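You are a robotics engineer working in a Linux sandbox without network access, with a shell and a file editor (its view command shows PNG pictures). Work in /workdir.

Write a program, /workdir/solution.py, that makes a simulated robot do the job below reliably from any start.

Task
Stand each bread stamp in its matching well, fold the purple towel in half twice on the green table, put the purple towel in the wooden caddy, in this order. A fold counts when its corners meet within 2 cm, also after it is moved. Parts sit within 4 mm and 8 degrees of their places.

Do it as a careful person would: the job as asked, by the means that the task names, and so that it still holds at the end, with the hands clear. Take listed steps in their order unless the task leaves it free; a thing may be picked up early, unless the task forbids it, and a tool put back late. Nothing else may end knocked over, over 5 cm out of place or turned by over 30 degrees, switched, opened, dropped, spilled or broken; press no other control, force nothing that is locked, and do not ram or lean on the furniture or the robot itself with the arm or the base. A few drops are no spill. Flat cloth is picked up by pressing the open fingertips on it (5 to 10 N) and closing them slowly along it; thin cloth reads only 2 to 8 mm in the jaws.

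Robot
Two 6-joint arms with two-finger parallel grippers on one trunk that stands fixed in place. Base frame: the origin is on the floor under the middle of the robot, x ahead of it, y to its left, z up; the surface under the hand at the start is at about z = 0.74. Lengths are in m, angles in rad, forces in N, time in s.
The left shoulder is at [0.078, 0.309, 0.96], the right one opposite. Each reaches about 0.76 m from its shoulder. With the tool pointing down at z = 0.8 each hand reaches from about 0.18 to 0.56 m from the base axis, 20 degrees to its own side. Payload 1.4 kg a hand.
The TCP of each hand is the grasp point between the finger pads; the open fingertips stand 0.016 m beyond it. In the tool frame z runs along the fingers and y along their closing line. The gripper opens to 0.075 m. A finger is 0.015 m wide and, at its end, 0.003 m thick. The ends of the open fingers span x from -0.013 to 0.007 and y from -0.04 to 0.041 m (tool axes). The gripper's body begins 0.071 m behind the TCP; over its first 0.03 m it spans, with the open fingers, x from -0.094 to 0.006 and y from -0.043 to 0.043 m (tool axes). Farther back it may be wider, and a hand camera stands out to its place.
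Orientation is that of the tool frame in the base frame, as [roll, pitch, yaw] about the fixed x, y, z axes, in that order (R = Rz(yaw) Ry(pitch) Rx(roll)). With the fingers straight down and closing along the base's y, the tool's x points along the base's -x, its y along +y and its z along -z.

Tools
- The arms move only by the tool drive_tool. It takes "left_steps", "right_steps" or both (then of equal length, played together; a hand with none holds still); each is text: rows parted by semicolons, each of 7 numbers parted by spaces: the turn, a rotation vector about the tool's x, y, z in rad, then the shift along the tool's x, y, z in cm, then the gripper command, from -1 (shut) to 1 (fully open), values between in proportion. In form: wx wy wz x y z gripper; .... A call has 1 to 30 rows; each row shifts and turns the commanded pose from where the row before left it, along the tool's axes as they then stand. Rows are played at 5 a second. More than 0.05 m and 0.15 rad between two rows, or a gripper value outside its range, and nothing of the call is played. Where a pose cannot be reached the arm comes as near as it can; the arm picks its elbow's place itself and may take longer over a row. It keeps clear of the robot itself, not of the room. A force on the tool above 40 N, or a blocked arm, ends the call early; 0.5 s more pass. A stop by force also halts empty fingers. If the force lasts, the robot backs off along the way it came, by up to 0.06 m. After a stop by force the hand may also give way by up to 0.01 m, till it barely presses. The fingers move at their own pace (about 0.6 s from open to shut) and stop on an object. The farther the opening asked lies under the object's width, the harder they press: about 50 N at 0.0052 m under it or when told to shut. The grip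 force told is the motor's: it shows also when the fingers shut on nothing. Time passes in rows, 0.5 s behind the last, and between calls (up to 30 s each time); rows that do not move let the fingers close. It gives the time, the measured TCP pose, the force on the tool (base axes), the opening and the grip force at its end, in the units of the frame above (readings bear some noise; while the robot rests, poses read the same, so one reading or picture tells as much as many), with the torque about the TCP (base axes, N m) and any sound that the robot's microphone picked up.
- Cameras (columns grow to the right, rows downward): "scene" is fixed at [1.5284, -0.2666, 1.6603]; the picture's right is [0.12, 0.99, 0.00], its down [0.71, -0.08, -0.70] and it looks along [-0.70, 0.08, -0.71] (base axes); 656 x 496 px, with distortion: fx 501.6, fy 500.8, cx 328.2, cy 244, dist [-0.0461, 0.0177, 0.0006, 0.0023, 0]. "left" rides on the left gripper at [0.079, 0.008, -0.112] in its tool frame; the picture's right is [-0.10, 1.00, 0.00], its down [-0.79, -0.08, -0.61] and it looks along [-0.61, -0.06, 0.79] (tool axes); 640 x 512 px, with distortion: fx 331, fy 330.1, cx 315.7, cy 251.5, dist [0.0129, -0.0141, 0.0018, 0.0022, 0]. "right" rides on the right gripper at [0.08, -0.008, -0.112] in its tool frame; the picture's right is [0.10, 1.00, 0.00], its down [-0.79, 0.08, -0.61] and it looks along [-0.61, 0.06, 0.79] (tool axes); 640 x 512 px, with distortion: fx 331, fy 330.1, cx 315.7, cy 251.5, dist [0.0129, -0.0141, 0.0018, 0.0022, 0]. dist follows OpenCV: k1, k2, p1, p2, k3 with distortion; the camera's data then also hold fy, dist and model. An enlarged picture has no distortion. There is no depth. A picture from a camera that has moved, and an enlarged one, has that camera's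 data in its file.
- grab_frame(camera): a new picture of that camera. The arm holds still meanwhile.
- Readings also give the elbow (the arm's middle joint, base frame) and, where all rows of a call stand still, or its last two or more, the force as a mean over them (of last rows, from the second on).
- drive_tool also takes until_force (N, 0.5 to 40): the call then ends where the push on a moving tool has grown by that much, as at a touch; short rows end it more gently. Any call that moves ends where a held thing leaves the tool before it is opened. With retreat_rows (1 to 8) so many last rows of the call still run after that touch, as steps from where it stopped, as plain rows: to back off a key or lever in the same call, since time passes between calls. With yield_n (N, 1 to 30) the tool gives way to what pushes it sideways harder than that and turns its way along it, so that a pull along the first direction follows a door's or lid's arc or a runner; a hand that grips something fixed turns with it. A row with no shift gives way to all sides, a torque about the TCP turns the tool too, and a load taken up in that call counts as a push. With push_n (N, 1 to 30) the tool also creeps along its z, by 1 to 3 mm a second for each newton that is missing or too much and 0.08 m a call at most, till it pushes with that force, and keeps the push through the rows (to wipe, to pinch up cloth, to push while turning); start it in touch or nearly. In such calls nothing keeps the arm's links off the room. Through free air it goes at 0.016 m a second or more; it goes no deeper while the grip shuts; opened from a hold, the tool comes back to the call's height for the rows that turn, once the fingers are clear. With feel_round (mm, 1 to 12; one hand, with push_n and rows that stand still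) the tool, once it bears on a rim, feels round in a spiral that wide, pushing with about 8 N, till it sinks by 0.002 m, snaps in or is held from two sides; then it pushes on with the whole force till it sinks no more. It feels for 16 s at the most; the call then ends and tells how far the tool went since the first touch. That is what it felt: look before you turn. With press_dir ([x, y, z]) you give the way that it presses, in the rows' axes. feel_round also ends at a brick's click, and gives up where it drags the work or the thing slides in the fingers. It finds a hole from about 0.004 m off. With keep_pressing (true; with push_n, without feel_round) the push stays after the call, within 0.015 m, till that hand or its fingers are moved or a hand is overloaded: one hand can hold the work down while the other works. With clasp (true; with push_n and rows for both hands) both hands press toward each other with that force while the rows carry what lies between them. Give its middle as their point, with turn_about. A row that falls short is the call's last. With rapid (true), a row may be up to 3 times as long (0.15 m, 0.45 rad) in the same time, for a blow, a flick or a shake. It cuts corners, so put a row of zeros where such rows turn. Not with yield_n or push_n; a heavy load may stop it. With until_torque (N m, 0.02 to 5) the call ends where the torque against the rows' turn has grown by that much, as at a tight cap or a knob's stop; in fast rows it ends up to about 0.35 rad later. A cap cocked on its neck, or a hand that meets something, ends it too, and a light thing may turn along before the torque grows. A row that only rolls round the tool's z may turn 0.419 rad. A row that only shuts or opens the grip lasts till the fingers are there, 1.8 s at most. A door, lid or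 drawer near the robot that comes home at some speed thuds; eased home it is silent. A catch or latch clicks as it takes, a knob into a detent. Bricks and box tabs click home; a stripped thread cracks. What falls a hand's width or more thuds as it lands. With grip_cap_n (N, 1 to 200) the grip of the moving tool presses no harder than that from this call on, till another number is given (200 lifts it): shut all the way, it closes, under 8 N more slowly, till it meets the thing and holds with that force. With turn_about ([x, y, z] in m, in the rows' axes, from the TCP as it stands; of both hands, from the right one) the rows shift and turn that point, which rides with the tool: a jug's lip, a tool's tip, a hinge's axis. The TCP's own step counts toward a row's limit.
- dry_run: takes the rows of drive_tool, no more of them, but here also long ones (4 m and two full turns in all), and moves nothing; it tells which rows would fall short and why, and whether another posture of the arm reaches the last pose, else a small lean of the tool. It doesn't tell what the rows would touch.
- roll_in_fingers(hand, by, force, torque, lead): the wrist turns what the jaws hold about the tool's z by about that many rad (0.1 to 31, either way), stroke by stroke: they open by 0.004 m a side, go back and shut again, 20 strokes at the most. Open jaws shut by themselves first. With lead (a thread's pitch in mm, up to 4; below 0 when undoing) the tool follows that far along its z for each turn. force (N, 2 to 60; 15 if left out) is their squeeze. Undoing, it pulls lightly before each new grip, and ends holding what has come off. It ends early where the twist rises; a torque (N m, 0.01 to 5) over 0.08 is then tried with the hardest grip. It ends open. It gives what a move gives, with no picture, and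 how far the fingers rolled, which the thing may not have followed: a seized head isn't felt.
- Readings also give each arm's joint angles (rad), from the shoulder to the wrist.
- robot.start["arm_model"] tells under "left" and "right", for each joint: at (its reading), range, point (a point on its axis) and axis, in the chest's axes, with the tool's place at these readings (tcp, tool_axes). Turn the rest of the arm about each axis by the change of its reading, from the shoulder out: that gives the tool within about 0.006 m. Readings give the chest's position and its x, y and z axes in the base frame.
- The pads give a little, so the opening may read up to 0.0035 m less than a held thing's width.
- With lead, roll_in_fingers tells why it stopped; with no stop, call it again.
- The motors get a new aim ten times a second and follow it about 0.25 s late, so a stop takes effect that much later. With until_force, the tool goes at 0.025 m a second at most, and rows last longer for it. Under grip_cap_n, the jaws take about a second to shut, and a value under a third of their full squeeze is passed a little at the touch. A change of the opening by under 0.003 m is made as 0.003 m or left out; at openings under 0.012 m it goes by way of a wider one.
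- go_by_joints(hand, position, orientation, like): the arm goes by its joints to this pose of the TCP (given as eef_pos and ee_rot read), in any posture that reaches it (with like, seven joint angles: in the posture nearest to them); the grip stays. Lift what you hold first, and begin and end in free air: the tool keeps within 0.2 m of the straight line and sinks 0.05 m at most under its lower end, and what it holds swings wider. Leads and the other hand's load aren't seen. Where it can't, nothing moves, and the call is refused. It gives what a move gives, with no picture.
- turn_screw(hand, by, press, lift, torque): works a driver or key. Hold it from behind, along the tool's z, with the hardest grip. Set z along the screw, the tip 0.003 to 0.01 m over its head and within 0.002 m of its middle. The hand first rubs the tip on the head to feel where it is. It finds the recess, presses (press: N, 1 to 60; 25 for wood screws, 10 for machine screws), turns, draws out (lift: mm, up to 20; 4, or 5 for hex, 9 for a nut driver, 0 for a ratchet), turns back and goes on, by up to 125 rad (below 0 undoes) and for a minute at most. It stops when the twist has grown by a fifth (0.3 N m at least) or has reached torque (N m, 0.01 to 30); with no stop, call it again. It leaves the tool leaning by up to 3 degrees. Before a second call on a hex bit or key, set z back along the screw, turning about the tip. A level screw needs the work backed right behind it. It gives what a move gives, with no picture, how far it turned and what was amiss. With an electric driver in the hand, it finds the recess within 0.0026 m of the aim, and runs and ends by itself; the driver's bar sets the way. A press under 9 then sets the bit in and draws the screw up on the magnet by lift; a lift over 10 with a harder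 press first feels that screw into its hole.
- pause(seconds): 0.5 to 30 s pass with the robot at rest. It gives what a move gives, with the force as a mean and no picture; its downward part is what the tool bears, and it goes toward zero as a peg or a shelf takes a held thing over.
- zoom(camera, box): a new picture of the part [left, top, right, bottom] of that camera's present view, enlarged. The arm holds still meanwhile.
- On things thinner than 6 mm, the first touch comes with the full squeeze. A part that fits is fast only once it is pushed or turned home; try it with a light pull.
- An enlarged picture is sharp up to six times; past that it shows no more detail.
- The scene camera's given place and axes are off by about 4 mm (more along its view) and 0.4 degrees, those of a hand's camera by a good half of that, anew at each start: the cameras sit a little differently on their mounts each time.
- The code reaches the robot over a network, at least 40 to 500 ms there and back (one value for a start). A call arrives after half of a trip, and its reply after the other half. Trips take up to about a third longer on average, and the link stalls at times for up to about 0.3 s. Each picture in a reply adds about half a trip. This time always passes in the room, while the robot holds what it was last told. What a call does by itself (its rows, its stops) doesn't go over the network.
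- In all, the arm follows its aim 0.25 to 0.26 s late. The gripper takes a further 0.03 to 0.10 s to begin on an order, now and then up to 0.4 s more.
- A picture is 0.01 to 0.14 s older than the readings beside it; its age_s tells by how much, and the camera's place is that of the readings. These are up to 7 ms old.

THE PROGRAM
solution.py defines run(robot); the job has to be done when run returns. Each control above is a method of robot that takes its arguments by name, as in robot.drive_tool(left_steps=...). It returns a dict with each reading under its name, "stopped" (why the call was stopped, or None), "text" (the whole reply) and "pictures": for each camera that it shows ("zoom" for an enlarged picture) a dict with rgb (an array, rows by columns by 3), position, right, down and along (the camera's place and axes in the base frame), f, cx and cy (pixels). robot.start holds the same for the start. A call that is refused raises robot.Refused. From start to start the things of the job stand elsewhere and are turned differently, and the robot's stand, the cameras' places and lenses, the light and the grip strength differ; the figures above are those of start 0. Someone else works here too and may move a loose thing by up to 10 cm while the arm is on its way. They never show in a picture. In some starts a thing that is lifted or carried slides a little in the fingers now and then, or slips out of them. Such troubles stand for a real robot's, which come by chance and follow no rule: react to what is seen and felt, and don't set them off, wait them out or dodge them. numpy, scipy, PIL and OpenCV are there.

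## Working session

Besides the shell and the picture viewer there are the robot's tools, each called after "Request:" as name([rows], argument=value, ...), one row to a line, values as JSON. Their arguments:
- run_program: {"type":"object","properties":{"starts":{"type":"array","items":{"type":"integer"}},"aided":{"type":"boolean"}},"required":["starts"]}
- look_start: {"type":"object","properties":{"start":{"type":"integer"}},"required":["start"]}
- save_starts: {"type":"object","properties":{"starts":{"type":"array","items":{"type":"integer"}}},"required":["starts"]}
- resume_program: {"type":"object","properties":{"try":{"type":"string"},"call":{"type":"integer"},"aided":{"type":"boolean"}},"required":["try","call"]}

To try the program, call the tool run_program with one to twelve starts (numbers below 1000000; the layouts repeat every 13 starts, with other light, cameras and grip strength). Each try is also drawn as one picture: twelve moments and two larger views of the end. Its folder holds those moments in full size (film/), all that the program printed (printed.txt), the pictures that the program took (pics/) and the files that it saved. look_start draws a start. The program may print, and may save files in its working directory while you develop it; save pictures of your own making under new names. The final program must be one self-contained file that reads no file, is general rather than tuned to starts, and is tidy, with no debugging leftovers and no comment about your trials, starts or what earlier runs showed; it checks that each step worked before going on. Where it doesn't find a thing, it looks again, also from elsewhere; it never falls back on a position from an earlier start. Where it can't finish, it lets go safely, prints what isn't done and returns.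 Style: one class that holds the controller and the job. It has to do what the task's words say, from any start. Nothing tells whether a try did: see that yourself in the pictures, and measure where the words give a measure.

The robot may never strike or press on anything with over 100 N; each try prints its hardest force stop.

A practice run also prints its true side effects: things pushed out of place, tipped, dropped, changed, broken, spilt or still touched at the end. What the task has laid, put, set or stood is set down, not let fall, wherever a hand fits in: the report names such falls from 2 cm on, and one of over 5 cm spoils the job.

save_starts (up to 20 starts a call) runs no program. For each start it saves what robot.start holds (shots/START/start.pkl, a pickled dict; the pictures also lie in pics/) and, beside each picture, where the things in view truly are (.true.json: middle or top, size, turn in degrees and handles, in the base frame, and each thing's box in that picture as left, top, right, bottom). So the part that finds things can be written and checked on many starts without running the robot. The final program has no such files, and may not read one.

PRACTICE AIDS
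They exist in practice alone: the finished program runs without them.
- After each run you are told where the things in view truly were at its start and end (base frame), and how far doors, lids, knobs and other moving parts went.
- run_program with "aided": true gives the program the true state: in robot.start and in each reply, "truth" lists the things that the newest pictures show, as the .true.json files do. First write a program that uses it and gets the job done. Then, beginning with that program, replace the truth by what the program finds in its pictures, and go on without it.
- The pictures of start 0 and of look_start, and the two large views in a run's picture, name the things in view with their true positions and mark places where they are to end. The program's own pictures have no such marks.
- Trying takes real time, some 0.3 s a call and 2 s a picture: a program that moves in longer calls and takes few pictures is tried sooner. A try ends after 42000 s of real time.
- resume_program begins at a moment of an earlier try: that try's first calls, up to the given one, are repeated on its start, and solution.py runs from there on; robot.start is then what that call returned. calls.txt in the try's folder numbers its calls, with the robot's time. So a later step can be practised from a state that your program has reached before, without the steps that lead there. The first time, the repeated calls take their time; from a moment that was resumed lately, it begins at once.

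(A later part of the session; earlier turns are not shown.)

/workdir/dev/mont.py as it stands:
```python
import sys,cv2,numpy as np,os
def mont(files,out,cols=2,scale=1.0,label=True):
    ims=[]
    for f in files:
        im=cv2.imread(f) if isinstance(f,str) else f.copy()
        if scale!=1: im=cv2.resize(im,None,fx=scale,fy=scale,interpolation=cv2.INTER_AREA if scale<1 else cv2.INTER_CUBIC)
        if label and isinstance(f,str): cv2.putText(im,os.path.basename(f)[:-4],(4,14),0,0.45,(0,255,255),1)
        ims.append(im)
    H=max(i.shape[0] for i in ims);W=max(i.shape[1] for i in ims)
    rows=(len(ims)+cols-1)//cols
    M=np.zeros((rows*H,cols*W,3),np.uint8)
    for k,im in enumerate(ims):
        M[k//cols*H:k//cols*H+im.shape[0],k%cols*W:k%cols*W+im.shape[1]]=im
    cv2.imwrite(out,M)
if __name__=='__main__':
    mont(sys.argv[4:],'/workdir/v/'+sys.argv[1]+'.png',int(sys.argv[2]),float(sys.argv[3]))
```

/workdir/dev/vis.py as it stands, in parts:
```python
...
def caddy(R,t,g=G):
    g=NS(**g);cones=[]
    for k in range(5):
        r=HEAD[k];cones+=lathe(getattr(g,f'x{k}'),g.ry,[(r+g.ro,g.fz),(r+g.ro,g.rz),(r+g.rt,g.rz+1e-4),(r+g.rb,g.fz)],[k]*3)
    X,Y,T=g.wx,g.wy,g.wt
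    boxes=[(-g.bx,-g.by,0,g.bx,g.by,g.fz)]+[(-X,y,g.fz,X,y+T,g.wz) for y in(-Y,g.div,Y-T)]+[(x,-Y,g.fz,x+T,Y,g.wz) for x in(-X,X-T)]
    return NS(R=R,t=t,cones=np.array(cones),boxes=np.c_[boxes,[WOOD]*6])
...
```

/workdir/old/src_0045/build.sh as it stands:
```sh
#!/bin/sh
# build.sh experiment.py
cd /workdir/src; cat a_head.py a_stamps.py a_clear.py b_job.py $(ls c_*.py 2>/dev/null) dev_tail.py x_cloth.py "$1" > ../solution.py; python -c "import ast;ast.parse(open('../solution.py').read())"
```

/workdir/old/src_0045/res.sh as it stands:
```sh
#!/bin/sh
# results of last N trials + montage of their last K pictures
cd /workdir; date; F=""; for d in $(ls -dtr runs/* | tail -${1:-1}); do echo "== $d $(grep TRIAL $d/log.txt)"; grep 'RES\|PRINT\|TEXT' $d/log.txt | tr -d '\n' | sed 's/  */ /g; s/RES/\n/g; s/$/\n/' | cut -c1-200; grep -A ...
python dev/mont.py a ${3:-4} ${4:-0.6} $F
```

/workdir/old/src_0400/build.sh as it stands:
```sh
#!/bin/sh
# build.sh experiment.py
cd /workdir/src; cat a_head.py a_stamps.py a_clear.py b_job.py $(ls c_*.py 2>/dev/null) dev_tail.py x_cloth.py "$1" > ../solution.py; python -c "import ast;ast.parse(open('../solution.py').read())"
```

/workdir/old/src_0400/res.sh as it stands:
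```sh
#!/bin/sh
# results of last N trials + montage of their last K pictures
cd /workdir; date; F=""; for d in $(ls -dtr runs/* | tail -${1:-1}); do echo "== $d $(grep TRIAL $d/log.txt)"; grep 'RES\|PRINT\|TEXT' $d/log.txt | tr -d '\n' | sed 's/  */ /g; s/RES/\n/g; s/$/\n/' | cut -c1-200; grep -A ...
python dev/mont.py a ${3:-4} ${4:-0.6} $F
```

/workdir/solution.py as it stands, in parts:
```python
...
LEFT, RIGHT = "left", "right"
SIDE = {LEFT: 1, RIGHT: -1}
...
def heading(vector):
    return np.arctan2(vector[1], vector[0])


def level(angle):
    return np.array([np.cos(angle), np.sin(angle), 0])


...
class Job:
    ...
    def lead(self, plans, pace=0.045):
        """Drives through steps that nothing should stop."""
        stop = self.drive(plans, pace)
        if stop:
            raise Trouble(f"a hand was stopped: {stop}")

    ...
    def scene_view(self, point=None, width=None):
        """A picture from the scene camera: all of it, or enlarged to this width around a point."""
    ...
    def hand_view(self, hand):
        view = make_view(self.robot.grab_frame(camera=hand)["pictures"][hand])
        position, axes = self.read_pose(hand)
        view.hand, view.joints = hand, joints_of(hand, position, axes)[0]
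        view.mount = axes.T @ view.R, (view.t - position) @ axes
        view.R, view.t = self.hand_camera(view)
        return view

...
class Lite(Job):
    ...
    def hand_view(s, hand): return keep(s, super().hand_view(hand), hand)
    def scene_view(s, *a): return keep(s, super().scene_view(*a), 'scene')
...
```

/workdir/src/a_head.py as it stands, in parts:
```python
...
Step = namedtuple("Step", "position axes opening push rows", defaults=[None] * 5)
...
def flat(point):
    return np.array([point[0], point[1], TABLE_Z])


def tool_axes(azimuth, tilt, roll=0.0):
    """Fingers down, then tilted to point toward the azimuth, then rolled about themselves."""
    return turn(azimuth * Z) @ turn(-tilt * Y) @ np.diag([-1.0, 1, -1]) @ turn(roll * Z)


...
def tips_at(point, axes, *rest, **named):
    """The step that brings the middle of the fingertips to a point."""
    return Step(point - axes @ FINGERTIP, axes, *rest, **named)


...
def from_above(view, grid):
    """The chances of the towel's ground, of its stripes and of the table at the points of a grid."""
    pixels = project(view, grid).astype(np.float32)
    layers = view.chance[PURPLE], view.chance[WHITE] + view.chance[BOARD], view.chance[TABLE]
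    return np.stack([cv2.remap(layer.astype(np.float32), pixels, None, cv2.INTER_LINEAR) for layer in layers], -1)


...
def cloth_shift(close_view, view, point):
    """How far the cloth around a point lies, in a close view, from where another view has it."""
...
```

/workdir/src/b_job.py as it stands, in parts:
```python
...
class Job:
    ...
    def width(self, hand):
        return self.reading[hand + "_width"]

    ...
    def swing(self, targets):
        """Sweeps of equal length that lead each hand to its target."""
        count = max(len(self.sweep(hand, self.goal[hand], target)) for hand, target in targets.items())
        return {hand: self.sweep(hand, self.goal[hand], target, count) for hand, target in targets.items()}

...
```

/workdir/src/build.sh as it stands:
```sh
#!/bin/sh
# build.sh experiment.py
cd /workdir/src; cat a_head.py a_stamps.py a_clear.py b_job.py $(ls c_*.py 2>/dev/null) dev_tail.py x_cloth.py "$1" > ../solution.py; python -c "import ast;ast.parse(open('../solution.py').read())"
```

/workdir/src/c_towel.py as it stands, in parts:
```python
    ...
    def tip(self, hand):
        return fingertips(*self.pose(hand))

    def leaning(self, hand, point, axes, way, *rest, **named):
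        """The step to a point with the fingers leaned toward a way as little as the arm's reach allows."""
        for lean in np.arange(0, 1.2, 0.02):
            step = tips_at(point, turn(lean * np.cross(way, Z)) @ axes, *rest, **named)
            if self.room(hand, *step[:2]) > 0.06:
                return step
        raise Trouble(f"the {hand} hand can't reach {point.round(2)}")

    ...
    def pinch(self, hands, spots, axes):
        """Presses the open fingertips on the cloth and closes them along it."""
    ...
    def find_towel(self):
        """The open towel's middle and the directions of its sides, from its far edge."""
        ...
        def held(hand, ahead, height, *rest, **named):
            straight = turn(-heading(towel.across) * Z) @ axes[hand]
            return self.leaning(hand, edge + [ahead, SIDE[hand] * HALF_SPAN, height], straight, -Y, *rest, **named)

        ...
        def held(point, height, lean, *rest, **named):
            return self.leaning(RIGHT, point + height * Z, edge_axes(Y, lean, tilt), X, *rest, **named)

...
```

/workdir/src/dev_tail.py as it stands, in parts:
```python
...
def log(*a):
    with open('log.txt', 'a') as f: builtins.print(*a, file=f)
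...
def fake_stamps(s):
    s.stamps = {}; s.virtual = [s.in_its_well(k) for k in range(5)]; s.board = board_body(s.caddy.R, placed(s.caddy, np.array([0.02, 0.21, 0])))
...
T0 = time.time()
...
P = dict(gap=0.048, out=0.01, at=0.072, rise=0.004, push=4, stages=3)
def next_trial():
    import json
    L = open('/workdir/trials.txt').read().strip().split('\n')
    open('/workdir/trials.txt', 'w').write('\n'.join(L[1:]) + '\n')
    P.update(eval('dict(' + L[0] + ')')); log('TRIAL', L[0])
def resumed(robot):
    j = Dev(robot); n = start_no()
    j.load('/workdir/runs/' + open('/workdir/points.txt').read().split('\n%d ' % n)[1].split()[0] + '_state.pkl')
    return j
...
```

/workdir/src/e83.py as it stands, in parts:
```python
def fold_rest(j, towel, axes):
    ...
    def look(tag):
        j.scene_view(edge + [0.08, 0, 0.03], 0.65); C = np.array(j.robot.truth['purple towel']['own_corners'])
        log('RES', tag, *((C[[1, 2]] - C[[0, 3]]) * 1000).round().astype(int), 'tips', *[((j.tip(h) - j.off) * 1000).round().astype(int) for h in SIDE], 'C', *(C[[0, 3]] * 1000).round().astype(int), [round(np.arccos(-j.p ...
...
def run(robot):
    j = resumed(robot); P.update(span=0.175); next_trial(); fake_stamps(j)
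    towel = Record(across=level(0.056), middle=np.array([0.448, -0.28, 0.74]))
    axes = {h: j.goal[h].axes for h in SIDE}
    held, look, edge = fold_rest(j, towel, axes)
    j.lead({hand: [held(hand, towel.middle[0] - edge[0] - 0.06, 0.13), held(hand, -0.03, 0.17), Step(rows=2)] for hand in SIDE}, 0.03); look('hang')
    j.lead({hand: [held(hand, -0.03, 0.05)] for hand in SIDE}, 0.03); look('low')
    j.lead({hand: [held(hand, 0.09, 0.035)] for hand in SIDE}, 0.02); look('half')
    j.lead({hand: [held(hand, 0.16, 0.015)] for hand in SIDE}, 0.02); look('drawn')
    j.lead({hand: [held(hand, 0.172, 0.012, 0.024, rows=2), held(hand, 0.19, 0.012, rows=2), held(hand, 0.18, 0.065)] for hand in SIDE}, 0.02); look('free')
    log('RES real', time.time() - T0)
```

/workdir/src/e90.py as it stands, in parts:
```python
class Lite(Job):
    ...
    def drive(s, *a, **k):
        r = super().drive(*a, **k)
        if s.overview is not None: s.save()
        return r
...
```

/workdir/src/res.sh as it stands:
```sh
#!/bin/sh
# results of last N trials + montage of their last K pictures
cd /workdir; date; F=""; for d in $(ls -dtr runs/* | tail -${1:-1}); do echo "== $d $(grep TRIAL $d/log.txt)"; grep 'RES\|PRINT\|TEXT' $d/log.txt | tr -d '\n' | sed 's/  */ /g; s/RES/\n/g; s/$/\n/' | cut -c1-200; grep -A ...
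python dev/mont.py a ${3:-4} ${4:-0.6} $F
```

View /workdir/v/a.png

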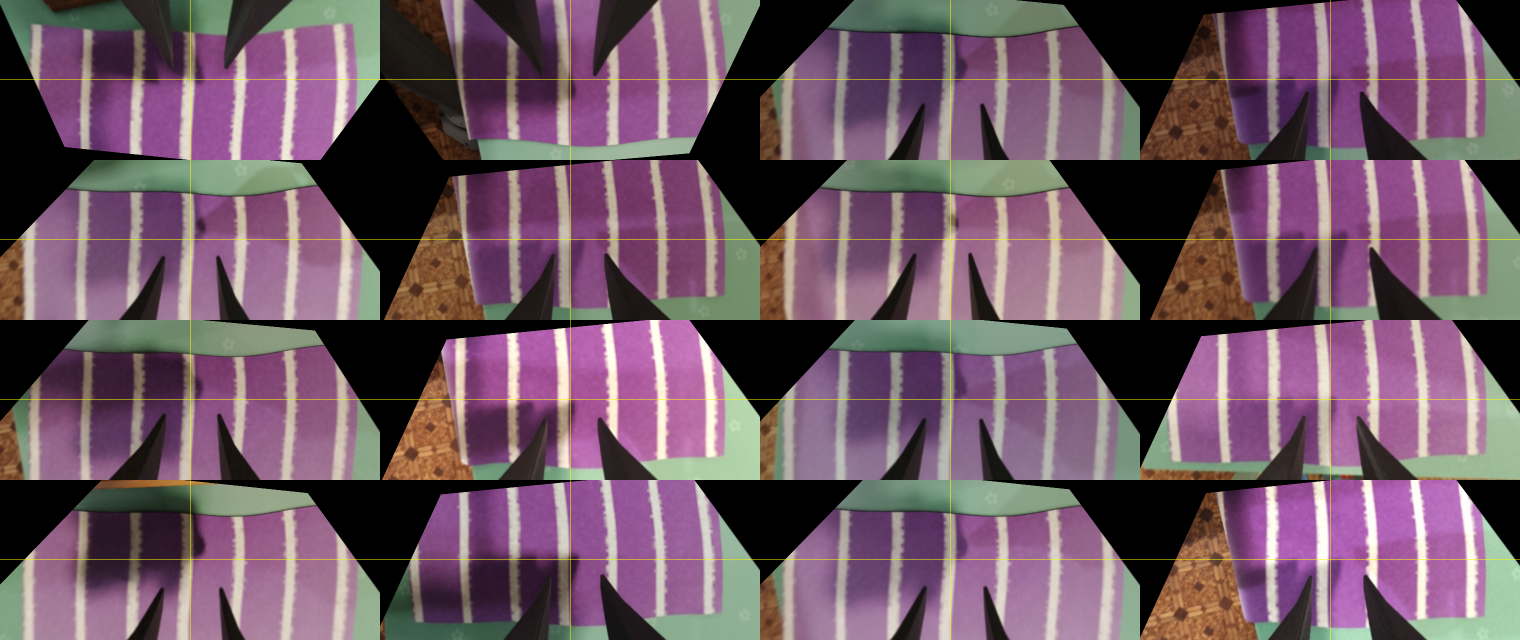

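```bash
cd /workdir; diff <(sed -n '/def fold_lengthwise/,/def see_hem/p' runs/092_start9/solution.py) <(sed -n '/def fold_lengthwise/,/def see_hem/p' runs/093_start9/solution.py); echo; diff <(sed -n '/def fold_lengthwise/,/def see_hem/p' runs/093_start9/solution.py) <(sed -n '/def fold_lengthwise/,/def see_hem/p' src/c_towel.py); diff <(sed -n '/def pinch/,/def slide/p' runs/092_start9/solution.py) <(sed -n '/def pinch/,/def slide/p' runs/093_start9/solution.py); sed -n 140,151p runs/135_start1007/calls.txt
python - <<'E'
s=open('/workdir/src/e83.py').read()
s=s.replace("    towel = Record(across=level(0.056), middle=np.array([0.448, -0.28, 0.74]))\n","    a = j.goal[RIGHT].axes[:, 1]; towel = Record(across=level(heading(a * np.sign(a[0]))), middle=(j.tip(LEFT) + j.tip(RIGHT)) / 2)\n    j.off = j.caddy.t - j.robot.truth['wooden caddy']['centre'] if 'wooden caddy' in j.robot.truth else np.zeros(3); j.off[2] = 0\n    for h in SIDE: j.hand_view(h)\n")
s=s.replace("j.scene_view(edge + [0.08, 0, 0.03], 0.65);","j.scene_view(edge + [0.08, 0.12, 0.03], 0.45); j.hand_view(LEFT);")
s=s.replace("""    j.lead({hand: [held(hand, 0.172, 0.012, 0.024, rows=2), held(hand, 0.19, 0.012, rows=2), held(hand, 0.18, 0.065)] for hand in SIDE}, 0.02); look('free')""","""    j.lead({hand: [held(hand, 0.172, 0.012, 0.024, rows=2)] for hand in SIDE}, 0.02); look('open')
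    j.lead({hand: [held(hand, 0.19, 0.012, rows=2), held(hand, 0.18, 0.065)] for hand in SIDE}, 0.02); look('free')""")
open('/workdir/src/e83.py','w').write(s)
E
echo "1007 135_start1007/146" >> points.txt; echo "span=0.175" > trials.txt; sh src/build.sh e83.py
```

```text
10c10
<             spots[hand] = spots[hand] + shift
---
>             spots[hand] = spots[hand] + shift + SKEW[hand] * towel.across
42c42,43
<         along, across, axes = strip.along, strip.across, tool_axes(heading(strip.across), 0)
---
>         along, across = strip.along, strip.across
>         axes = self.leaning(RIGHT, corner + 0.078 * across + 0.025 * Z, tool_axes(heading(across), 0), across).axes
54,58c55,60
<         points = towel_points(self.scene_view(strip.middle - 0.1 * strip.along, 0.45), strip.middle, 0.003)
<         now, before = (corner_of(seen, strip.across - strip.along) for seen in (points, strip.points))
<         loop = border_of(points, strip.middle - 0.04 * strip.across, strip.along)
<         self.note(drift=now - before, loop=loop - strip.middle)
<         return 2 * ((loop - strip.middle) @ strip.along - np.clip((now - before) @ strip.along, -0.03, 0.005) + 0.01)
---
>         view, way = self.scene_view(strip.middle - 0.1 * strip.along, 0.45), strip.across - strip.along
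>         before = corner_of(strip.points, way)
>         drift = corner_of(towel_points(view, before, 0.003, (0.035, 0.035)), way) - before
>         loop = border_of(towel_points(view, strip.middle, 0.007, (0.1, 0.1)), strip.middle - 0.04 * strip.across, strip.along)
>         self.note(drift=drift, loop=loop - strip.middle)
>         return 2 * ((loop - strip.middle) @ strip.along - min(0, drift @ strip.along) + LOOP)
70,71c72,73
<                            laid(0.085, 0.06, 0.2), laid(0.05, 0.028, 0.17, rows=2), laid(0.015, 0.013, 0.1, rows=3)]}, 0.025)
<         back = 0.015
---
>                            laid(0.09, 0.065, 0.2), laid(0.055, 0.035, 0.17, rows=2)]}, 0.025)
>         back = 0.055
78,79c80,81
<             back = max(back - 0.9 * lack, -0.05)
<             self.lead({RIGHT: [laid(back, 0.013, 0.1)]}, 0.012)
---
>             back = max(back - 0.9 * lack, -0.03)
>             self.lead({RIGHT: [laid(back, 0.035, 0.17)]}, 0.012)
81,82c83,84
<         self.lead({RIGHT: [laid(back, 0.006, 0.1, push=4, rows=3), Step(rows=1), laid(edge - 0.002, 0.006, 0.1), Step(rows=1),
<                            laid(edge - 0.022, 0.004, 0.15, push=0, rows=3)]}, 0.02)
---
>         self.lead({RIGHT: [laid(back - 0.01, 0.015, 0.1, rows=2), laid(back - 0.01, 0.006, 0.1, push=4, rows=3), Step(rows=1),
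>                            laid(edge - 0.002, 0.006, 0.1), Step(rows=1), laid(edge - 0.022, 0.004, 0.15, push=0, rows=3)]}, 0.02)
273a276
> SKEW = {LEFT: -0.005, RIGHT: 0.0015}; LOOP = 0.005

10,11c10,17
<             spots[hand] = spots[hand] + shift + SKEW[hand] * towel.across
<         self.pinch(spots, axes, 0.04)
---
>             spots[hand] = spots[hand] + shift
>         for _ in range(3):
>             empty = [hand for hand in SIDE if not self.holds_cloth(hand)]
>             if empty:
>                 self.pinch(empty, spots, axes)
>                 self.lead({hand: [tips_at(spots[hand] + 0.02 * Z, axes[hand], push=0, rows=2)] for hand in empty})
>         self.check_hold(*SIDE)
>         self.peek(spots)
18,19c24,25
<         self.lead({hand: [tips_at(spots[hand] + 0.02 * Z, axes[hand], push=0, rows=2), held(hand, towel.middle[0] - edge[0] - 0.06, 0.13),
<                           held(hand, -0.03, 0.17), held(hand, -0.03, 0.05)] for hand in SIDE}, 0.03)
---
>         self.lead({hand: [held(hand, towel.middle[0] - edge[0] - 0.06, 0.13), held(hand, -0.03, 0.17), held(hand, -0.03, 0.05)] for hand in SIDE}, 0.03)
>         self.check_hold(*SIDE)
26,281c32
<     def strip_within_reach(self):
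<         """Slides the strip, if need be, till it lies along the table's near edge."""
<         goal = self.table_corner + [0.1, 0.31, 0]
<         for _ in range(4):
<             strip = self.find_strip()
<             middle = strip.middle + (strip.length - TOWEL_LENGTH) / 2 * strip.along
<             self.note(length=strip.length, breadth=strip.breadth, angle=heading(strip.along), miss=middle - goal)
<             if strip.length > 0.44 and abs(strip.along[0]) < 0.15 and (abs(middle - goal) < [0.025, 0.06, 1]).all():
<                 return strip
<             lead = 0.12 * np.sign((goal - middle)[1])
<             self.slide(RIGHT, np.array([middle + lead * strip.along, goal + lead * Y]), [0, angle_between(strip.along, Y)], 5, X, 0.06)
<         raise Trouble("the strip does not come to its place")
< 
<     def take_end(self, strip):
<         """Pinches the strip's left hem; returns where the fingers hold it, and their place when it lies on the other hem."""
<         corner, tail = (corner_of(strip.points, side * strip.along - strip.across) for side in (1, -1))
<         along, across = strip.along, strip.across
<         axes = self.leaning(RIGHT, corner + 0.078 * across + 0.025 * Z, tool_axes(heading(across), 0), across).axes
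<         self.travel(RIGHT, tips_at(corner + 0.03 * across - 0.014 * along + 0.08 * Z, axes, 0.048))
<         points = towel_points(self.hand_view(RIGHT), corner, 0.003)
<         close = corner_of(points, along - across)
<         if np.linalg.norm(close - corner) > 0.015:
<             raise Trouble("the towel is not where it was")
<         bite = self.pinch({RIGHT: border_of(points, close + 0.072 * across, along) - 0.014 * along}, {RIGHT: axes}, 0.048, -along, 0.004)[RIGHT]
<         self.note(corner=corner, close=close, bite=bite, tail=tail)
<         return bite, bite + tail - corner + 2 * (close - bite) @ along * along - ACROSS * across
< 
<     def upper_half_lacks(self, strip):
<         """How much shorter than the lower half the strip's upper half is, going by the loop between them."""
<         view, way = self.scene_view(strip.middle - 0.1 * strip.along, 0.45), strip.across - strip.along
<         before = corner_of(strip.points, way)
<         drift = corner_of(towel_points(view, before, 0.003, (0.035, 0.035)), way) - before
<         loop = border_of(towel_points(view, strip.middle, 0.007, (0.1, 0.1)), strip.middle - 0.04 * strip.across, strip.along)
<         self.note(drift=drift, loop=loop - strip.middle)
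<         return 2 * ((loop - strip.middle) @ strip.along - min(0, drift @ strip.along) + LOOP)
< 
<     def fold_across(self):
<         """Lays the strip's left end on the right one and slides both past the table's edge, where the pinched hem falls open."""
<         strip = self.strip_within_reach()
<         bite, end = self.take_end(strip)
<         along, across, span = strip.along, strip.across, (bite - end) @ strip.along
< 
<         def laid(back, height, lean, *rest, **named):
<             return self.leaning(RIGHT, end + back * along + height * Z, turn(lean * across) @ tool_axes(heading(across), 0.1), X, *rest, **named)
< 
<         self.lead({RIGHT: [laid(span, 0.02, 0, push=0, rows=2), laid(span - 0.05, 0.08, 0), laid(span - 0.14, 0.14, 0.1), laid(0.14, 0.12, 0.2),
<                            laid(0.09, 0.065, 0.2), laid(0.055, 0.035, 0.17, rows=2)]}, 0.025)
<         back = 0.055
<         for _ in range(3):
<             self.check_hold(RIGHT)
<             lack = self.upper_half_lacks(strip)
<             self.note(lack=lack, back=back, miss=self.tip(RIGHT) - end - back * along, w=self.width(RIGHT))
<             if lack < 0.005:
<                 break
<             back = max(back - 0.9 * lack, -0.03)
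<             self.lead({RIGHT: [laid(back, 0.035, 0.17)]}, 0.012)
<         edge = (self.table_corner[1] - end[1]) / along[1]
<         self.lead({RIGHT: [laid(back - 0.01, 0.015, 0.1, rows=2), laid(back - 0.01, 0.006, 0.1, push=4, rows=3), Step(rows=1),
<                            laid(edge - 0.002, 0.006, 0.1), Step(rows=1), laid(edge - 0.022, 0.004, 0.15, push=0, rows=3)]}, 0.02)
<         self.lead({RIGHT: [Step(opening=0.04, rows=2), Step(rows=2), laid(edge - 0.032, 0.1, 0)]})
<         self.park(RIGHT)
<         self.loop = along
<         self.find_packet(end + (edge + 0.08) * along)
< 
<     # ---- stowing
< 
<     def in_caddy(self, x, y, height=0.0):
<         return placed(self.caddy, np.array([x, y, height]))
< 
<     def packet_to_caddy(self):
<         """Slides the folded towel to the caddy's side and turns it so that its closed corner leads."""
<         middle = self.table_corner + [0.1, 0.08, 0]
<         for _ in range(5):
<             packet = self.find_packet(middle)
<             goal, way = self.in_caddy(-0.05, -0.305), turn(0.58 * Z) @ self.caddy.R[:, 1]
<             middle, angle = packet.middle + (packet.length - 0.25) / 2 * packet.along, angle_between(packet.along, way)
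<             self.note(length=packet.length, breadth=packet.breadth, miss=middle - goal, angle=angle)
<             if np.linalg.norm(middle - goal) < 0.016 and -0.15 < angle < 0.08:
<                 return packet
<             inside = flat([middle[0], max(middle[1], self.table_corner[1] + 0.17)])
<             self.slide(RIGHT, np.array([middle, inside, (inside + goal) / 2, goal]) + 0.003 * Z, [0, 0, 0.55 * angle, 1.1 * angle], 6)
<             middle, self.loop = goal, way
<         raise Trouble("the folded towel does not come to the caddy")
< 
<     def draw_in(self):
<         """Takes the folded towel by its loop, draws it over the caddy's wall and turns it into the compartment."""
<         packet = self.packet_to_caddy()
<         along, across = packet.along, packet.across
<         side = border_of(packet.points, packet.middle + 0.06 * along, across)
<         edge = border_of(packet.points, side - 0.025 * across, along, 0.01)
< 
<         def facing(point, way):
<             """The hand's azimuth with the jaws along a way, as far as the wrist turns. Its bulk then keeps off the stamps."""
<             return max(heading(np.cross(Z, way)), heading(point - shoulder(LEFT)) - 1.85)
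< 
<         axes = tool_axes(facing(edge, along), 0)
<         self.travel(LEFT, self.reaching(LEFT, edge + 0.03 * (across - along) + 0.08 * Z, axes, 0.052))
<         points = towel_points(self.hand_view(LEFT), edge, 0.01)
<         close = border_of(points, edge, along, 0.01)
<         self.note(edge=edge, close=close, side=border_of(points, side, across, 0.01) - side)
<         if np.linalg.norm(close - edge) > 0.025 or np.linalg.norm(border_of(points, side, across, 0.01) - side) > 0.02:
<             raise Trouble("the towel is not where it was")
<         bite = self.pinch({LEFT: close - 0.017 * along}, {LEFT: axes}, 0.052, -along, 0.006)[LEFT]
<         axes, angle = turn(-facing(edge, along) * Z) @ self.goal[LEFT].axes, angle_between(along, -self.caddy.R[:, 0])
< 
<         def held(point, part=0, *rest, **named):
<             return self.reaching(LEFT, point, turn(facing(point, turn(part * angle * Z) @ along) * Z) @ axes, *rest, **named)
< 
<         self.go(held(bite + 0.02 * Z, push=0, rows=2), held(bite + 0.06 * Z), pace=0.025)
<         self.peek(bite, "up")
<         height = 0.068
<         for x, y in ((-0.025, -0.135), (-0.015, -0.1), (-0.008, -0.065)):
<             self.go(held(self.in_caddy(x, y, height)), pace=0.02)
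<             self.check_hold(LEFT)
<             if self.follow_caddy(self.scene_view(self.well(WHITE), 0.55)) > 0.005:  # a low layer pushes at the wall
<                 height += 0.03
<                 self.go(held(self.in_caddy(x, y - 0.03, height)), pace=0.02)
<         self.go(held(self.in_caddy(0, -0.01, 0.04), 0.2), held(self.in_caddy(-0.028, 0.014, 0.03), 0.65),
<                 held(self.in_caddy(-0.076, 0.014, 0.022), 1.1), pace=0.02)
<         self.loop = -self.caddy.R[:, 0]
<         self.peek(self.in_caddy(0, -0.05), "turned")
<         self.go(Step(opening=0.03, rows=2), Step(rows=1), held(self.in_caddy(-0.076, 0, 0.15), 1.1))
<         self.park(LEFT)
< 
<     def stow_towel(self):
<         """Brings the folded towel into the caddy and slides it till it lies clear of the walls."""
<         if self.loop @ self.caddy.R[:, 0] > -0.9:
<             self.draw_in()
<         for slides in range(4):
<             goal = self.in_caddy(-0.002, -0.034)
<             packet = self.find_packet(goal, 0.012)
<             angle, miss = angle_between(packet.along, -self.caddy.R[:, 0]), np.linalg.norm(packet.middle - goal)
<             self.note(length=packet.length, breadth=packet.breadth, miss=packet.middle - goal, angle=angle)
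<             if miss + 0.1 * abs(angle) < 0.012 + 0.004 * slides:
<                 return
<             if slides < 3:
<                 self.slide(LEFT, np.array([packet.middle, goal]) + 0.011 * Z, [0, 1.1 * angle], 7)
<         raise Trouble("the towel does not lie flat in the caddy")
< 
< import builtins, os, pickle, time
< np.set_printoptions(precision=4, suppress=True, linewidth=170)
< def log(*a):
<     with open('log.txt', 'a') as f: builtins.print(*a, file=f)
< def things(r): return {t['name'] + ('_top' if 'top' in t else ''): t for t in r.get('truth', [])}
< def start_no(): return int(os.getcwd().split('start')[-1].split('_')[0])
< class Spy:
<     def __init__(s, robot): s.r = robot; s.start = robot.start; s.Refused = robot.Refused; s.truth = things(robot.start); s.n = 0; s.pics = []
<     def __getattr__(s, name):
<         def call(**kw):
<             r = getattr(s.r, name)(**kw); s.n += 1; s.truth.update(things(r)); s.last = r
<             x = [l for l in r['text'].split('\n') if not l.startswith(('left_', 'right_', 'chest', 'clock', 'left joints', 'right joints'))]
<             if any(x) and name == "drive_tool": log('  TEXT', s.n, ' '.join(x)[:300])
<             if 'out of reach' in r['text']: log('  ROWS', {k: str(v)[:300] for k, v in kw.items()}, r['text'])
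<             return r
<         return call
< class Dev(Job):
<     def __init__(s, robot):
<         super().__init__(Spy(robot))
<     def drive(s, *a, **k):
<         r = super().drive(*a, **k)
<         if s.overview is not None: s.save()
<         return r
<     def show(s, *hands, tag=''):
<         for h in hands:
<             p, R = s.pose(h); g, G = s.goal[h][:2]
<             dq = joints_of(h, *s.read_pose(h))[0] - joints_of(h, *s.aim[h])[0]
<             log(tag, '#%d' % s.robot.n, h[0], 't', s.reading['clock'], p, 'err', ((p - g) * 1000).round(1), np.degrees(G @ turn_between(G, R)).round(1), 'dq', (dq * 1000).round(), 'F', s.reading[h + '_force'], 'w', s.width(h), s.reading[h + '_grip_force'])
<     def towel(s, tag=''):
<         t = s.robot.truth['purple towel']
<         C = np.array(t['own_corners']); D = np.linalg.norm(C[:, None] - C[None], axis=2)
<         u = unit((np.array(t['centre']) - C.mean(0)) * [1, 1, 0]); a = turn(0.62 * Z) @ u; rel = (C[:3] - C[3]) @ np.array([a, np.cross(a, Z), Z]).T
<         if D.max() < 0.09: log('TOWEL', tag, '#%d' % s.robot.n, 'at', C[3].round(3), 'loop,closed,up', *(rel * 1000).round().astype(int), 'max', round(D.max() * 1000), 'top', t['top_z'], 'open', t['lies_open'])
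<         else: log('TOWEL', tag, '#%d' % s.robot.n, C.round(3).tolist(), '1-0, 2-3', *((C[[1, 2]] - C[[0, 3]]) * 1000).round().astype(int), 'top', t['top_z'], 'open', t['lies_open'])
<         return C
<     def save(s, name='state.pkl'):
<         pickle.dump({k: v for k, v in s.__dict__.items() if k not in ('robot', 'reading', 'fit_log') and not k.startswith('overview')} | dict(goal={h: tuple(g) for h, g in s.goal.items()}, overview=Record(K=s.overview.K, R=s.overview.R, t=s.overview.t, image=np.zeros((*s.overview.image.shape[:2], 0)))), open('%03d_' % s.robot.n + name, 'wb'))
<     def load(s, f):
<         d = pickle.load(open(f, 'rb')); s.__dict__.update(d)
<         s.goal = {h: Step(*g) for h, g in d['goal'].items()}; s.overview.image = np.zeros((496, 656, 0))
<     def z(s, p, w=0.6, tag=''):
<         s.scene_view(np.array(p, float), w); return s.towel(tag)
< 
< def dry(j, plans):
<     aim, goal = dict(j.aim), dict(j.goal)
<     k = {h + '_steps': ';'.join(j.row_to(h, s._replace(opening=0.0)) for s in plans[h]) for h in plans}
<     j.aim, j.goal = aim, goal
<     return j.robot.dry_run(**k)
< Dev.note = lambda s, **k: log('  note', '#%d' % s.robot.n, ' '.join(f'{a} {np.round(b, 4)}' for a, b in k.items()))
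< def _peek(s, p, tag, w=0.4):
<     s.z(p, w, tag); log('    widths', s.width(LEFT), s.width(RIGHT))
< Dev.peek = _peek
< def _find_folded(s, *a, **k):
<     P = Job.find_folded(s, *a, **k); s.towel('seen'); s.save(); return P
< Dev.find_folded = _find_folded
< def _bodies(s, without=None): return Job.bodies(s, without) + getattr(s, 'virtual', [])
< Dev.bodies = _bodies
< def fake_stamps(s):
<     s.stamps = {}; s.virtual = [s.in_its_well(k) for k in range(5)]; s.board = board_body(s.caddy.R, placed(s.caddy, np.array([0.02, 0.21, 0])))
< def _find_towel(s):
<     T = Job.find_towel(s); C = s.towel('flat'); log('   found', T.middle, C.mean(0), heading(T.across), T.whole); return T
< Dev.find_towel = _find_towel
< def _calibrate(s):
<     Job.calibrate(s); s.off = s.caddy.t - s.robot.truth['wooden caddy']['centre']; s.off[2] = 0; s.save()
<     log('CAL off', s.off, 'yaw', heading(s.caddy.R[:, 0]), 'corner', s.table_corner, 'chi', (s.fit_log.fun[39:] ** 2).mean().round(2), len(s.fit_log.fun), *[(s.error[h] * 1000).round().astype(int) for h in SIDE])
< Dev.calibrate = _calibrate
< def true_mid(s, kind):
<     t = s.robot.truth.get(STAMP_NAMES[kind] + ' bread stamp')
<     return (np.array(t['centre']) + s.off, t['tilt']) if t else (np.zeros(3), None)
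< def report(s, tag, stamp):
<     c, tilt = true_mid(s, stamp.kind)
<     log('   ', tag, '#%d' % s.robot.n, 't', s.reading['clock'], 'kind', stamp.kind, 'est-true', ((placed(stamp, 0.046 * Z) - c) * 1000).round(1), 'tilt', round(np.degrees(np.arccos(min(1, stamp.R[2, 2]))), 1), tilt, 'true-well', ((c - 0.046 * Z - s.well(stamp.kind)) * 1000).round(1), 'w', s.width(LEFT))
< def keep(s, view, tag):
<     v = Record(**{k: x for k, x in vars(view).items() if k not in ('chance', 'image')}, rgb=np.uint8(view.image.clip(0, 255).round()))
<     pickle.dump(dict(view=v, truth=dict(s.robot.truth), off=getattr(s, 'off', None), caddy=s.caddy, board=s.board, stamps=s.stamps, held=s.held, pose=s.pose(LEFT), corner=s.table_corner), open('%03d_%s.view' % (s.robot.n, tag), 'wb'))
<     return view
< Dev.hand_view = lambda s, hand: keep(s, Job.hand_view(s, hand), hand)
< Dev.scene_view = lambda s, *a: keep(s, Job.scene_view(s, *a), 'scene')
< def _survey(s):
<     Job.survey(s); b = s.robot.truth['stamp board']
<     log('SURVEY board', ((s.board.t - b['centre'] - s.off) * 1000).round(1), np.degrees(heading(s.board.R[:, 0])).round(1), b['yaw'] - 90)
<     for st in s.stamps.values(): report(s, 'found', st)
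<     s.save()
< Dev.survey = _survey
< def _see_held(s, view, *a):
<     st = Job.see_held(s, view, *a); report(s, 'held', st); return st
< Dev.see_held = _see_held
< def desc(A):
<     az = heading(A[:, 1]) - np.pi / 2; return 'az %d tilt %d' % ((np.degrees(az) + 180) % 360 - 180, np.degrees(np.arctan2(A[:, 2] @ level(az), -A[2, 2])))
< def _take(s, stamp, grasp):
<     log('TAKE #%d' % s.robot.n, stamp.kind, 'cost %.2f' % grasp.cost, grasp.along, desc(grasp.step.axes), 'real %d' % (time.time() - T0)); Job.take(s, stamp, grasp)
< Dev.take = _take
< def _release(s, opening):
<     k = s.held.kind; log('    release', desc(s.goal[LEFT].axes))
<     try: Job.release(s, opening)
<     finally:
<         if k in s.stamps: report(s, 'SET', s.stamps[k])
<     s.save()
< Dev.release = _release
< T0 = time.time()
< def print(*a): log('PRINT', *a); builtins.print(*a)
< def _settle(s, *a, **k):
<     n = s.robot.n; Job.settle(s, *a, **k); log('    settle', s.robot.n - n, ((s.pose(LEFT)[0] - s.goal[LEFT].position) * 1000).round(1))
< Dev.settle = _settle
< Dev.peek_hand = lambda s, tag: s.hand_view(LEFT) if getattr(s, 'verbose', 0) else None
< ALONG, ACROSS = -0.006, 0.012
< def _raw(j, tag, p):
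<     if not getattr(j, 'verbose', 0): return
<     j.scene_view(np.array(p, float) + 0.08 * Y, 0.42); t = j.robot.truth['purple towel']; C = np.array(t['own_corners'])
<     log(tag, '#%d' % j.robot.n, 'tip', (j.tip(RIGHT) * 1000).round(), *(C * 1000).round().astype(int), 'top', t['top_z'], 'w', j.width(RIGHT))
< Dev.raw = _raw
< SKEW = {LEFT: -0.005, RIGHT: 0.0015}; LOOP = 0.005
< def run(robot):
<     j = Dev(robot); j.calibrate(); fake_stamps(j)
<     for step in (j.fold_lengthwise, j.fold_across, j.stow_towel):
<         log('=====', step.__name__, j.robot.n, 'real', round(time.time() - T0)); step()
<     log('real', time.time() - T0)
---
>     def see_hem(self, hand, cloth, rough, inward, inset):
140 225.4 s drive_tool
141 225.5 s grab_frame
142 225.7 s grab_frame
143 227.2 s drive_tool
144 229.8 s drive_tool
145 232.0 s drive_tool
146 233.2 s drive_tool
147 236.4 s drive_tool
148 240.7 s drive_tool
149 245.1 s drive_tool
150 245.2 s zoom
151 245.4 s zoom
```

Request:
resume_program(try="135_start1007", call=146, aided=true)

```text
start 1007: the program ran to its end; ended at 246 s after 20 calls; force stops 0; side effects: none; picture: runs/137_start1007/film.png
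truly, at the start (base frame, m): wooden caddy middle [0.47, 0.14, 0.755], turned 90.0 degrees; smallest bread stamp middle [0.487, 0.35, 0.796], turned 90.0 degrees; small bread stamp middle [0.73, 0.277, 0.756], turned -111.0 degrees; medium bread stamp middle [0.34, 0.487, 0.757], turned -13.0 degrees; large bread stamp middle [0.426, 0.35, 0.796], turned 90.0 degrees; largest bread stamp middle [0.586, 0.412, 0.791], turned -72.0 degrees; purple towel middle [0.465, -0.375, 0.74], its own corners [[0.679, -0.186, 0.741], [0.371, -0.11, 0.742], [0.259, -0.558, 0.741], [0.566, -0.596, 0.693]], 100% lying open; green table top [0.67, 0.02, 0.74], turned 90.0 degrees; wooden caddy top [0.47, 0.104, 0.748], turned 90.0 degrees; stamp board middle [0.49, 0.35, 0.745], turned 90.0 degrees
truly, at the end (base frame, m): wooden caddy middle [0.47, 0.14, 0.755], turned 90.0 degrees; smallest bread stamp middle [0.587, 0.241, 0.794], turned 80.0 degrees; small bread stamp middle [0.54, 0.241, 0.794], turned 146.0 degrees; medium bread stamp middle [0.488, 0.24, 0.794], turned -113.0 degrees; large bread stamp middle [0.431, 0.242, 0.794], turned 60.0 degrees; largest bread stamp middle [0.367, 0.242, 0.794], turned -73.0 degrees; purple towel middle [0.374, -0.272, 0.742], its own corners [[0.302, -0.036, 0.741], [0.32, -0.04, 0.744], [0.3, -0.496, 0.743], [0.299, -0.495, 0.741]], 52% lying open; green table top [0.67, 0.02, 0.74], turned 90.0 degrees; wooden caddy top [0.47, 0.104, 0.748], turned 90.0 degrees; stamp board middle [0.49, 0.35, 0.745], turned 90.0 degrees
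truly, parts that move: iron heat dial turns from 0 (shut) to 270 (open) degrees: 0 at the start, 0 to 0 on the way, 0 at the end
```

```bash
cd /workdir; sh src/res.sh 1 14 4 0.58 | sed 's/np.float64//g'
```

```text
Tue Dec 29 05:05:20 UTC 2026
== runs/137_start1007 TRIAL span=0.175

 hang [-50 -4 18] [-5 -3 5] tips [240 -97 910] [ 242 -443 909] C [263 -45 761] [ 240 -496 765] [(0.43), (0.0)]
 low [-47 -4 17] [-5 -3 5] tips [238 -99 797] [ 238 -443 792] C [266 -42 650] [ 244 -494 648] [(0.44), (0.01)]
 half [ 5 -5 25] [-1 -1 5] tips [ 359 -101 780] [ 357 -444 775] C [249 -40 716] [ 248 -498 712] [(0.44), (0.01)]
 drawn [18 -4 3] [ 1 -2 2] tips [ 430 -100 761] [ 427 -444 756] C [301 -40 741] [ 297 -497 741] [(0.45), (0.01)]
 open [18 -4 3] [ 1 -1 2] tips [441 -96 757] [ 442 -447 753] C [298 -37 741] [ 299 -495 741] [(0.43), (0.01)]
 free [18 -4 3] [ 1 -1 2] tips [452 -93 803] [ 450 -446 802] C [302 -36 741] [ 299 -495 741] [(0.42), (0.0)]
 real 548.1186547279358
```

View /workdir/v/a.png

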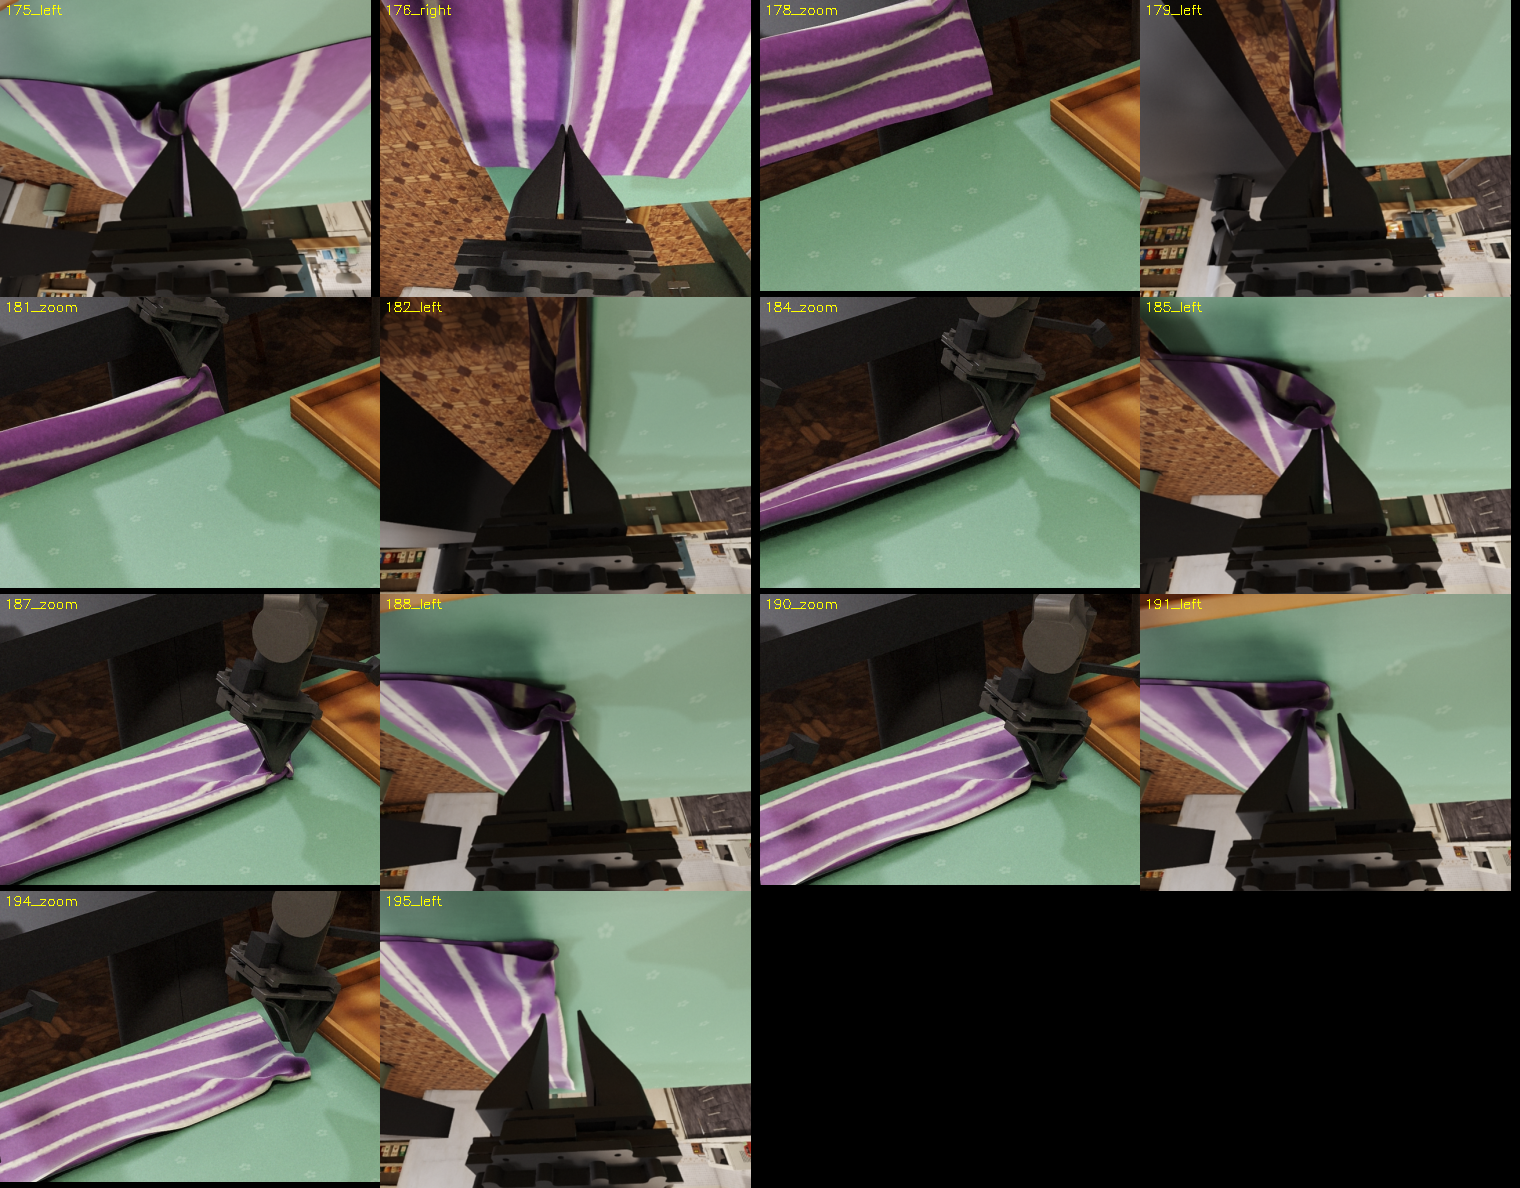

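```bash
cd /workdir; cat > src/e84.py <<'E'
def stripes(view, spot, across, at=0.015, half=0.01):
    u, w = np.arange(-0.13, 0.13, 0.0005), np.arange(at - half, at + half, 0.001)
    prof = from_above(view, flat(spot) + 0.001 * Z + w[:, None, None] * np.cross(Z, across) + u[:, None] * across)[..., 1].mean(0)
    lab = np.cumsum(np.diff(np.r_[0, prof > 0.35]) == 1) * (prof > 0.35)
    return np.array([(u * prof)[lab == k].sum() / prof[lab == k].sum() for k in range(1, lab.max() + 1) if (lab == k).sum() > 6])
def run(robot):
    j = resumed(robot); P.update(); next_trial(); fake_stamps(j)
    towel = j.find_towel(); hands = list(SIDE); mids = {}
    for trial in P['list']:
        inset, d = trial[:2]
        spots = {h: towel.middle + SIDE[h] * (0.23 - inset) * towel.along + mids.get(h, 0) for h in SIDE}
        axes = {h: j.leaning(h, spots[h] + 0.03 * Z, tool_axes(heading(-towel.along), 0), -towel.along).axes for h in SIDE}
        j.lead(j.swing({h: tips_at(spots[h] + 0.03 * Z, axes[h], 0.04) for h in SIDE}))
        for h in SIDE:
            v = j.hand_view(h)
            if h not in mids: mids[h] = cloth_shift(v, towel.view, spots[h])[0]; spots[h] = spots[h] + mids[h]
            cs = stripes(v, spots[h], towel.across); off = cs[abs(cs + 0.005).argmin()] + 0.005
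            log('RES hover', h, (cs * 1000).round(1)); spots[h] = spots[h] + (off + d * 0.001) * towel.across; mids[h] = mids[h] + off * towel.across
        j.pinch(hands, spots, axes)
        j.lead({h: [tips_at(spots[h] + 0.02 * Z, axes[h], push=0, rows=2)] for h in SIDE})
        for h in SIDE: log('RES     up', h, trial, 'lean %.2f' % np.arccos(-axes[h][2, 2]), j.width(h), round(1000 * (j.tip(h) - spots[h]) @ towel.across, 1), (stripes(j.hand_view(h), j.tip(h), towel.across) * 1000).round(1))
        j.drive({h: [tips_at(spots[h] - 0.001 * Z, axes[h], push=5, rows=3), Step(opening=0.046, rows=5), tips_at(spots[h] + 0.02 * Z, axes[h], push=0, rows=2)] for h in SIDE})
    log('RES real', time.time() - T0)
E
sed -i 's#^1007 .*#1007 135_start1007/138#' points.txt; sed -n 136,139p runs/135_start1007/calls.txt; ls runs/135_start1007/13*_state.pkl | tr '\n' ' '; echo "list=[(0.055,0),(0.055,-5),(0.055,5),(0.03,0),(0.03,-5),(0.03,5)]" > trials.txt; sh src/build.sh e84.py
```

```text
136 214.9 s drive_tool
137 216.4 s drive_tool
138 220.3 s drive_tool
139 220.4 s zoom
runs/135_start1007/130_state.pkl runs/135_start1007/132_state.pkl runs/135_start1007/134_state.pkl runs/135_start1007/135_state.pkl runs/135_start1007/136_state.pkl runs/135_start1007/137_state.pkl runs/135_start1007/138_state.pkl 
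```

Request:
resume_program(try="135_start1007", call=138, aided=true)

```text
start 1007: the program ran to its end; ended at 335 s after 61 calls; force stops 0; side effects: none; picture: runs/138_start1007/film.png
truly, at the start (base frame, m): wooden caddy middle [0.47, 0.14, 0.755], turned 90.0 degrees; smallest bread stamp middle [0.487, 0.35, 0.796], turned 90.0 degrees; small bread stamp middle [0.73, 0.277, 0.756], turned -111.0 degrees; medium bread stamp middle [0.34, 0.487, 0.757], turned -13.0 degrees; large bread stamp middle [0.426, 0.35, 0.796], turned 90.0 degrees; largest bread stamp middle [0.586, 0.412, 0.791], turned -72.0 degrees; purple towel middle [0.465, -0.375, 0.74], its own corners [[0.679, -0.186, 0.741], [0.371, -0.11, 0.742], [0.259, -0.558, 0.741], [0.566, -0.596, 0.693]], 100% lying open; green table top [0.67, 0.02, 0.74], turned 90.0 degrees; wooden caddy top [0.47, 0.104, 0.748], turned 90.0 degrees; stamp board middle [0.49, 0.35, 0.745], turned 90.0 degrees
truly, at the end (base frame, m): wooden caddy middle [0.47, 0.14, 0.755], turned 90.0 degrees; smallest bread stamp middle [0.587, 0.241, 0.794], turned 80.0 degrees; small bread stamp middle [0.54, 0.241, 0.794], turned 146.0 degrees; medium bread stamp middle [0.488, 0.24, 0.794], turned -113.0 degrees; large bread stamp middle [0.431, 0.242, 0.794], turned 60.0 degrees; largest bread stamp middle [0.367, 0.242, 0.794], turned -73.0 degrees; purple towel middle [0.39, -0.275, 0.738], its own corners [[0.585, -0.081, 0.741], [0.304, -0.016, 0.742], [0.262, -0.456, 0.666], [0.487, -0.53, 0.741]], 90% lying open; green table top [0.67, 0.02, 0.74], turned 90.0 degrees; wooden caddy top [0.47, 0.104, 0.748], turned 90.0 degrees; stamp board middle [0.49, 0.35, 0.745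], turned 90.0 degrees
truly, parts that move: iron heat dial turns from 0 (shut) to 270 (open) degrees: 0 at the start, 0 to 0 on the way, 0 at the end
```

```bash
cd /workdir; sh src/res.sh 1 24 4 0.45 | sed 's/np.float64//g'
```

```text
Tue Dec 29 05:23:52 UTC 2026
== runs/138_start1007 TRIAL list=[(0.055,0),(0.055,-5),(0.055,5),(0.03,0),(0.03,-5),(0.03,5)]

 hover left [-107.2 -53.6 0.1 53.3 105.7]
 hover right [-117.5 -57.7 -6.5 43.3 92.2]
 up left (0.055, 0) lean 0.42 0.0019 0.7 [-92.2 -38.4 28.5 80.3]
 up right (0.055, 0) lean 0.00 0.0019 1.1 [-117.3 -90.2 -40.3 26.8 74. 122.4]
 hover left [-107.7 -54.6 -4.7 47.1 95.9]
 hover right [-128.1 -118.7 -104.5 -58.4 -8.1 40.9 89.4]
 up left (0.055, -5) lean 0.46 0.0019 -0.5 [-92.1 -38.6 32.3 84.6]
 up right (0.055, -5) lean 0.00 0.0019 -1.1 [-116.4 -96.5 -83.8 -33.1 32.3 77.6 122.8]
 hover left [-117.5 -64.5 -13.8 38.5 88.2]
 hover right [-120.3 -102.3 -58.9 -9.7 36.1 83. ]
 up left (0.055, 5) lean 0.46 0.0019 -1.5 [-93.3 -38.7 33.9 85.7]
 up right (0.055, 5) lean 0.00 0.0019 -0.0 [-116.8 -100.5 -89.9 -39.8 25.3 72.5 120.7]
 hover left [-102.2 -50.8 94.6]
 hover right [-122.6 -99.3 -50.3 0.7 49. 95.9]
 up left (0.03, 0) lean 0.30 0.0019 -0.3 [-94.1 -41. 31.1 82.9]
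 up right (0.03, 0) lean 0.00 0.0023 0.1 [-119.4 -98.5 -87.6 -39.4 3.5 29.9 76.4 125.6]
 hover left [-110.5 -58.8 -10.1 78.1 127.3]
 hover right [-122.7 -100.1 -55. -5. 43.8 92.1]
 up left (0.03, -5) lean 0.04 0.0019 3.8 [-92.9 -40.4 30.1 79.6 128. ]
 up right (0.03, -5) lean 0.00 0.0019 0.4 [-118.3 -96.8 -86.9 -38.7 4.7 31. 76.5 125.3]
 hover left [-104.5 -53.1 -4.8 76.3 126.3]
 hover right [-121.7 -101.9 -56.1 -5.3 42. 88.7]
 up left (0.03, 5) lean 0.02 0.0023 0.1 [-91.5 -39.4 25.5 76.1 126.4]
 up right (0.03, 5) lean 0.00 0.0019 -0.3 [-118.9 -97.4 -49. -6.4 29.2 70.2 118.9]
 real 977.8901677131653
```

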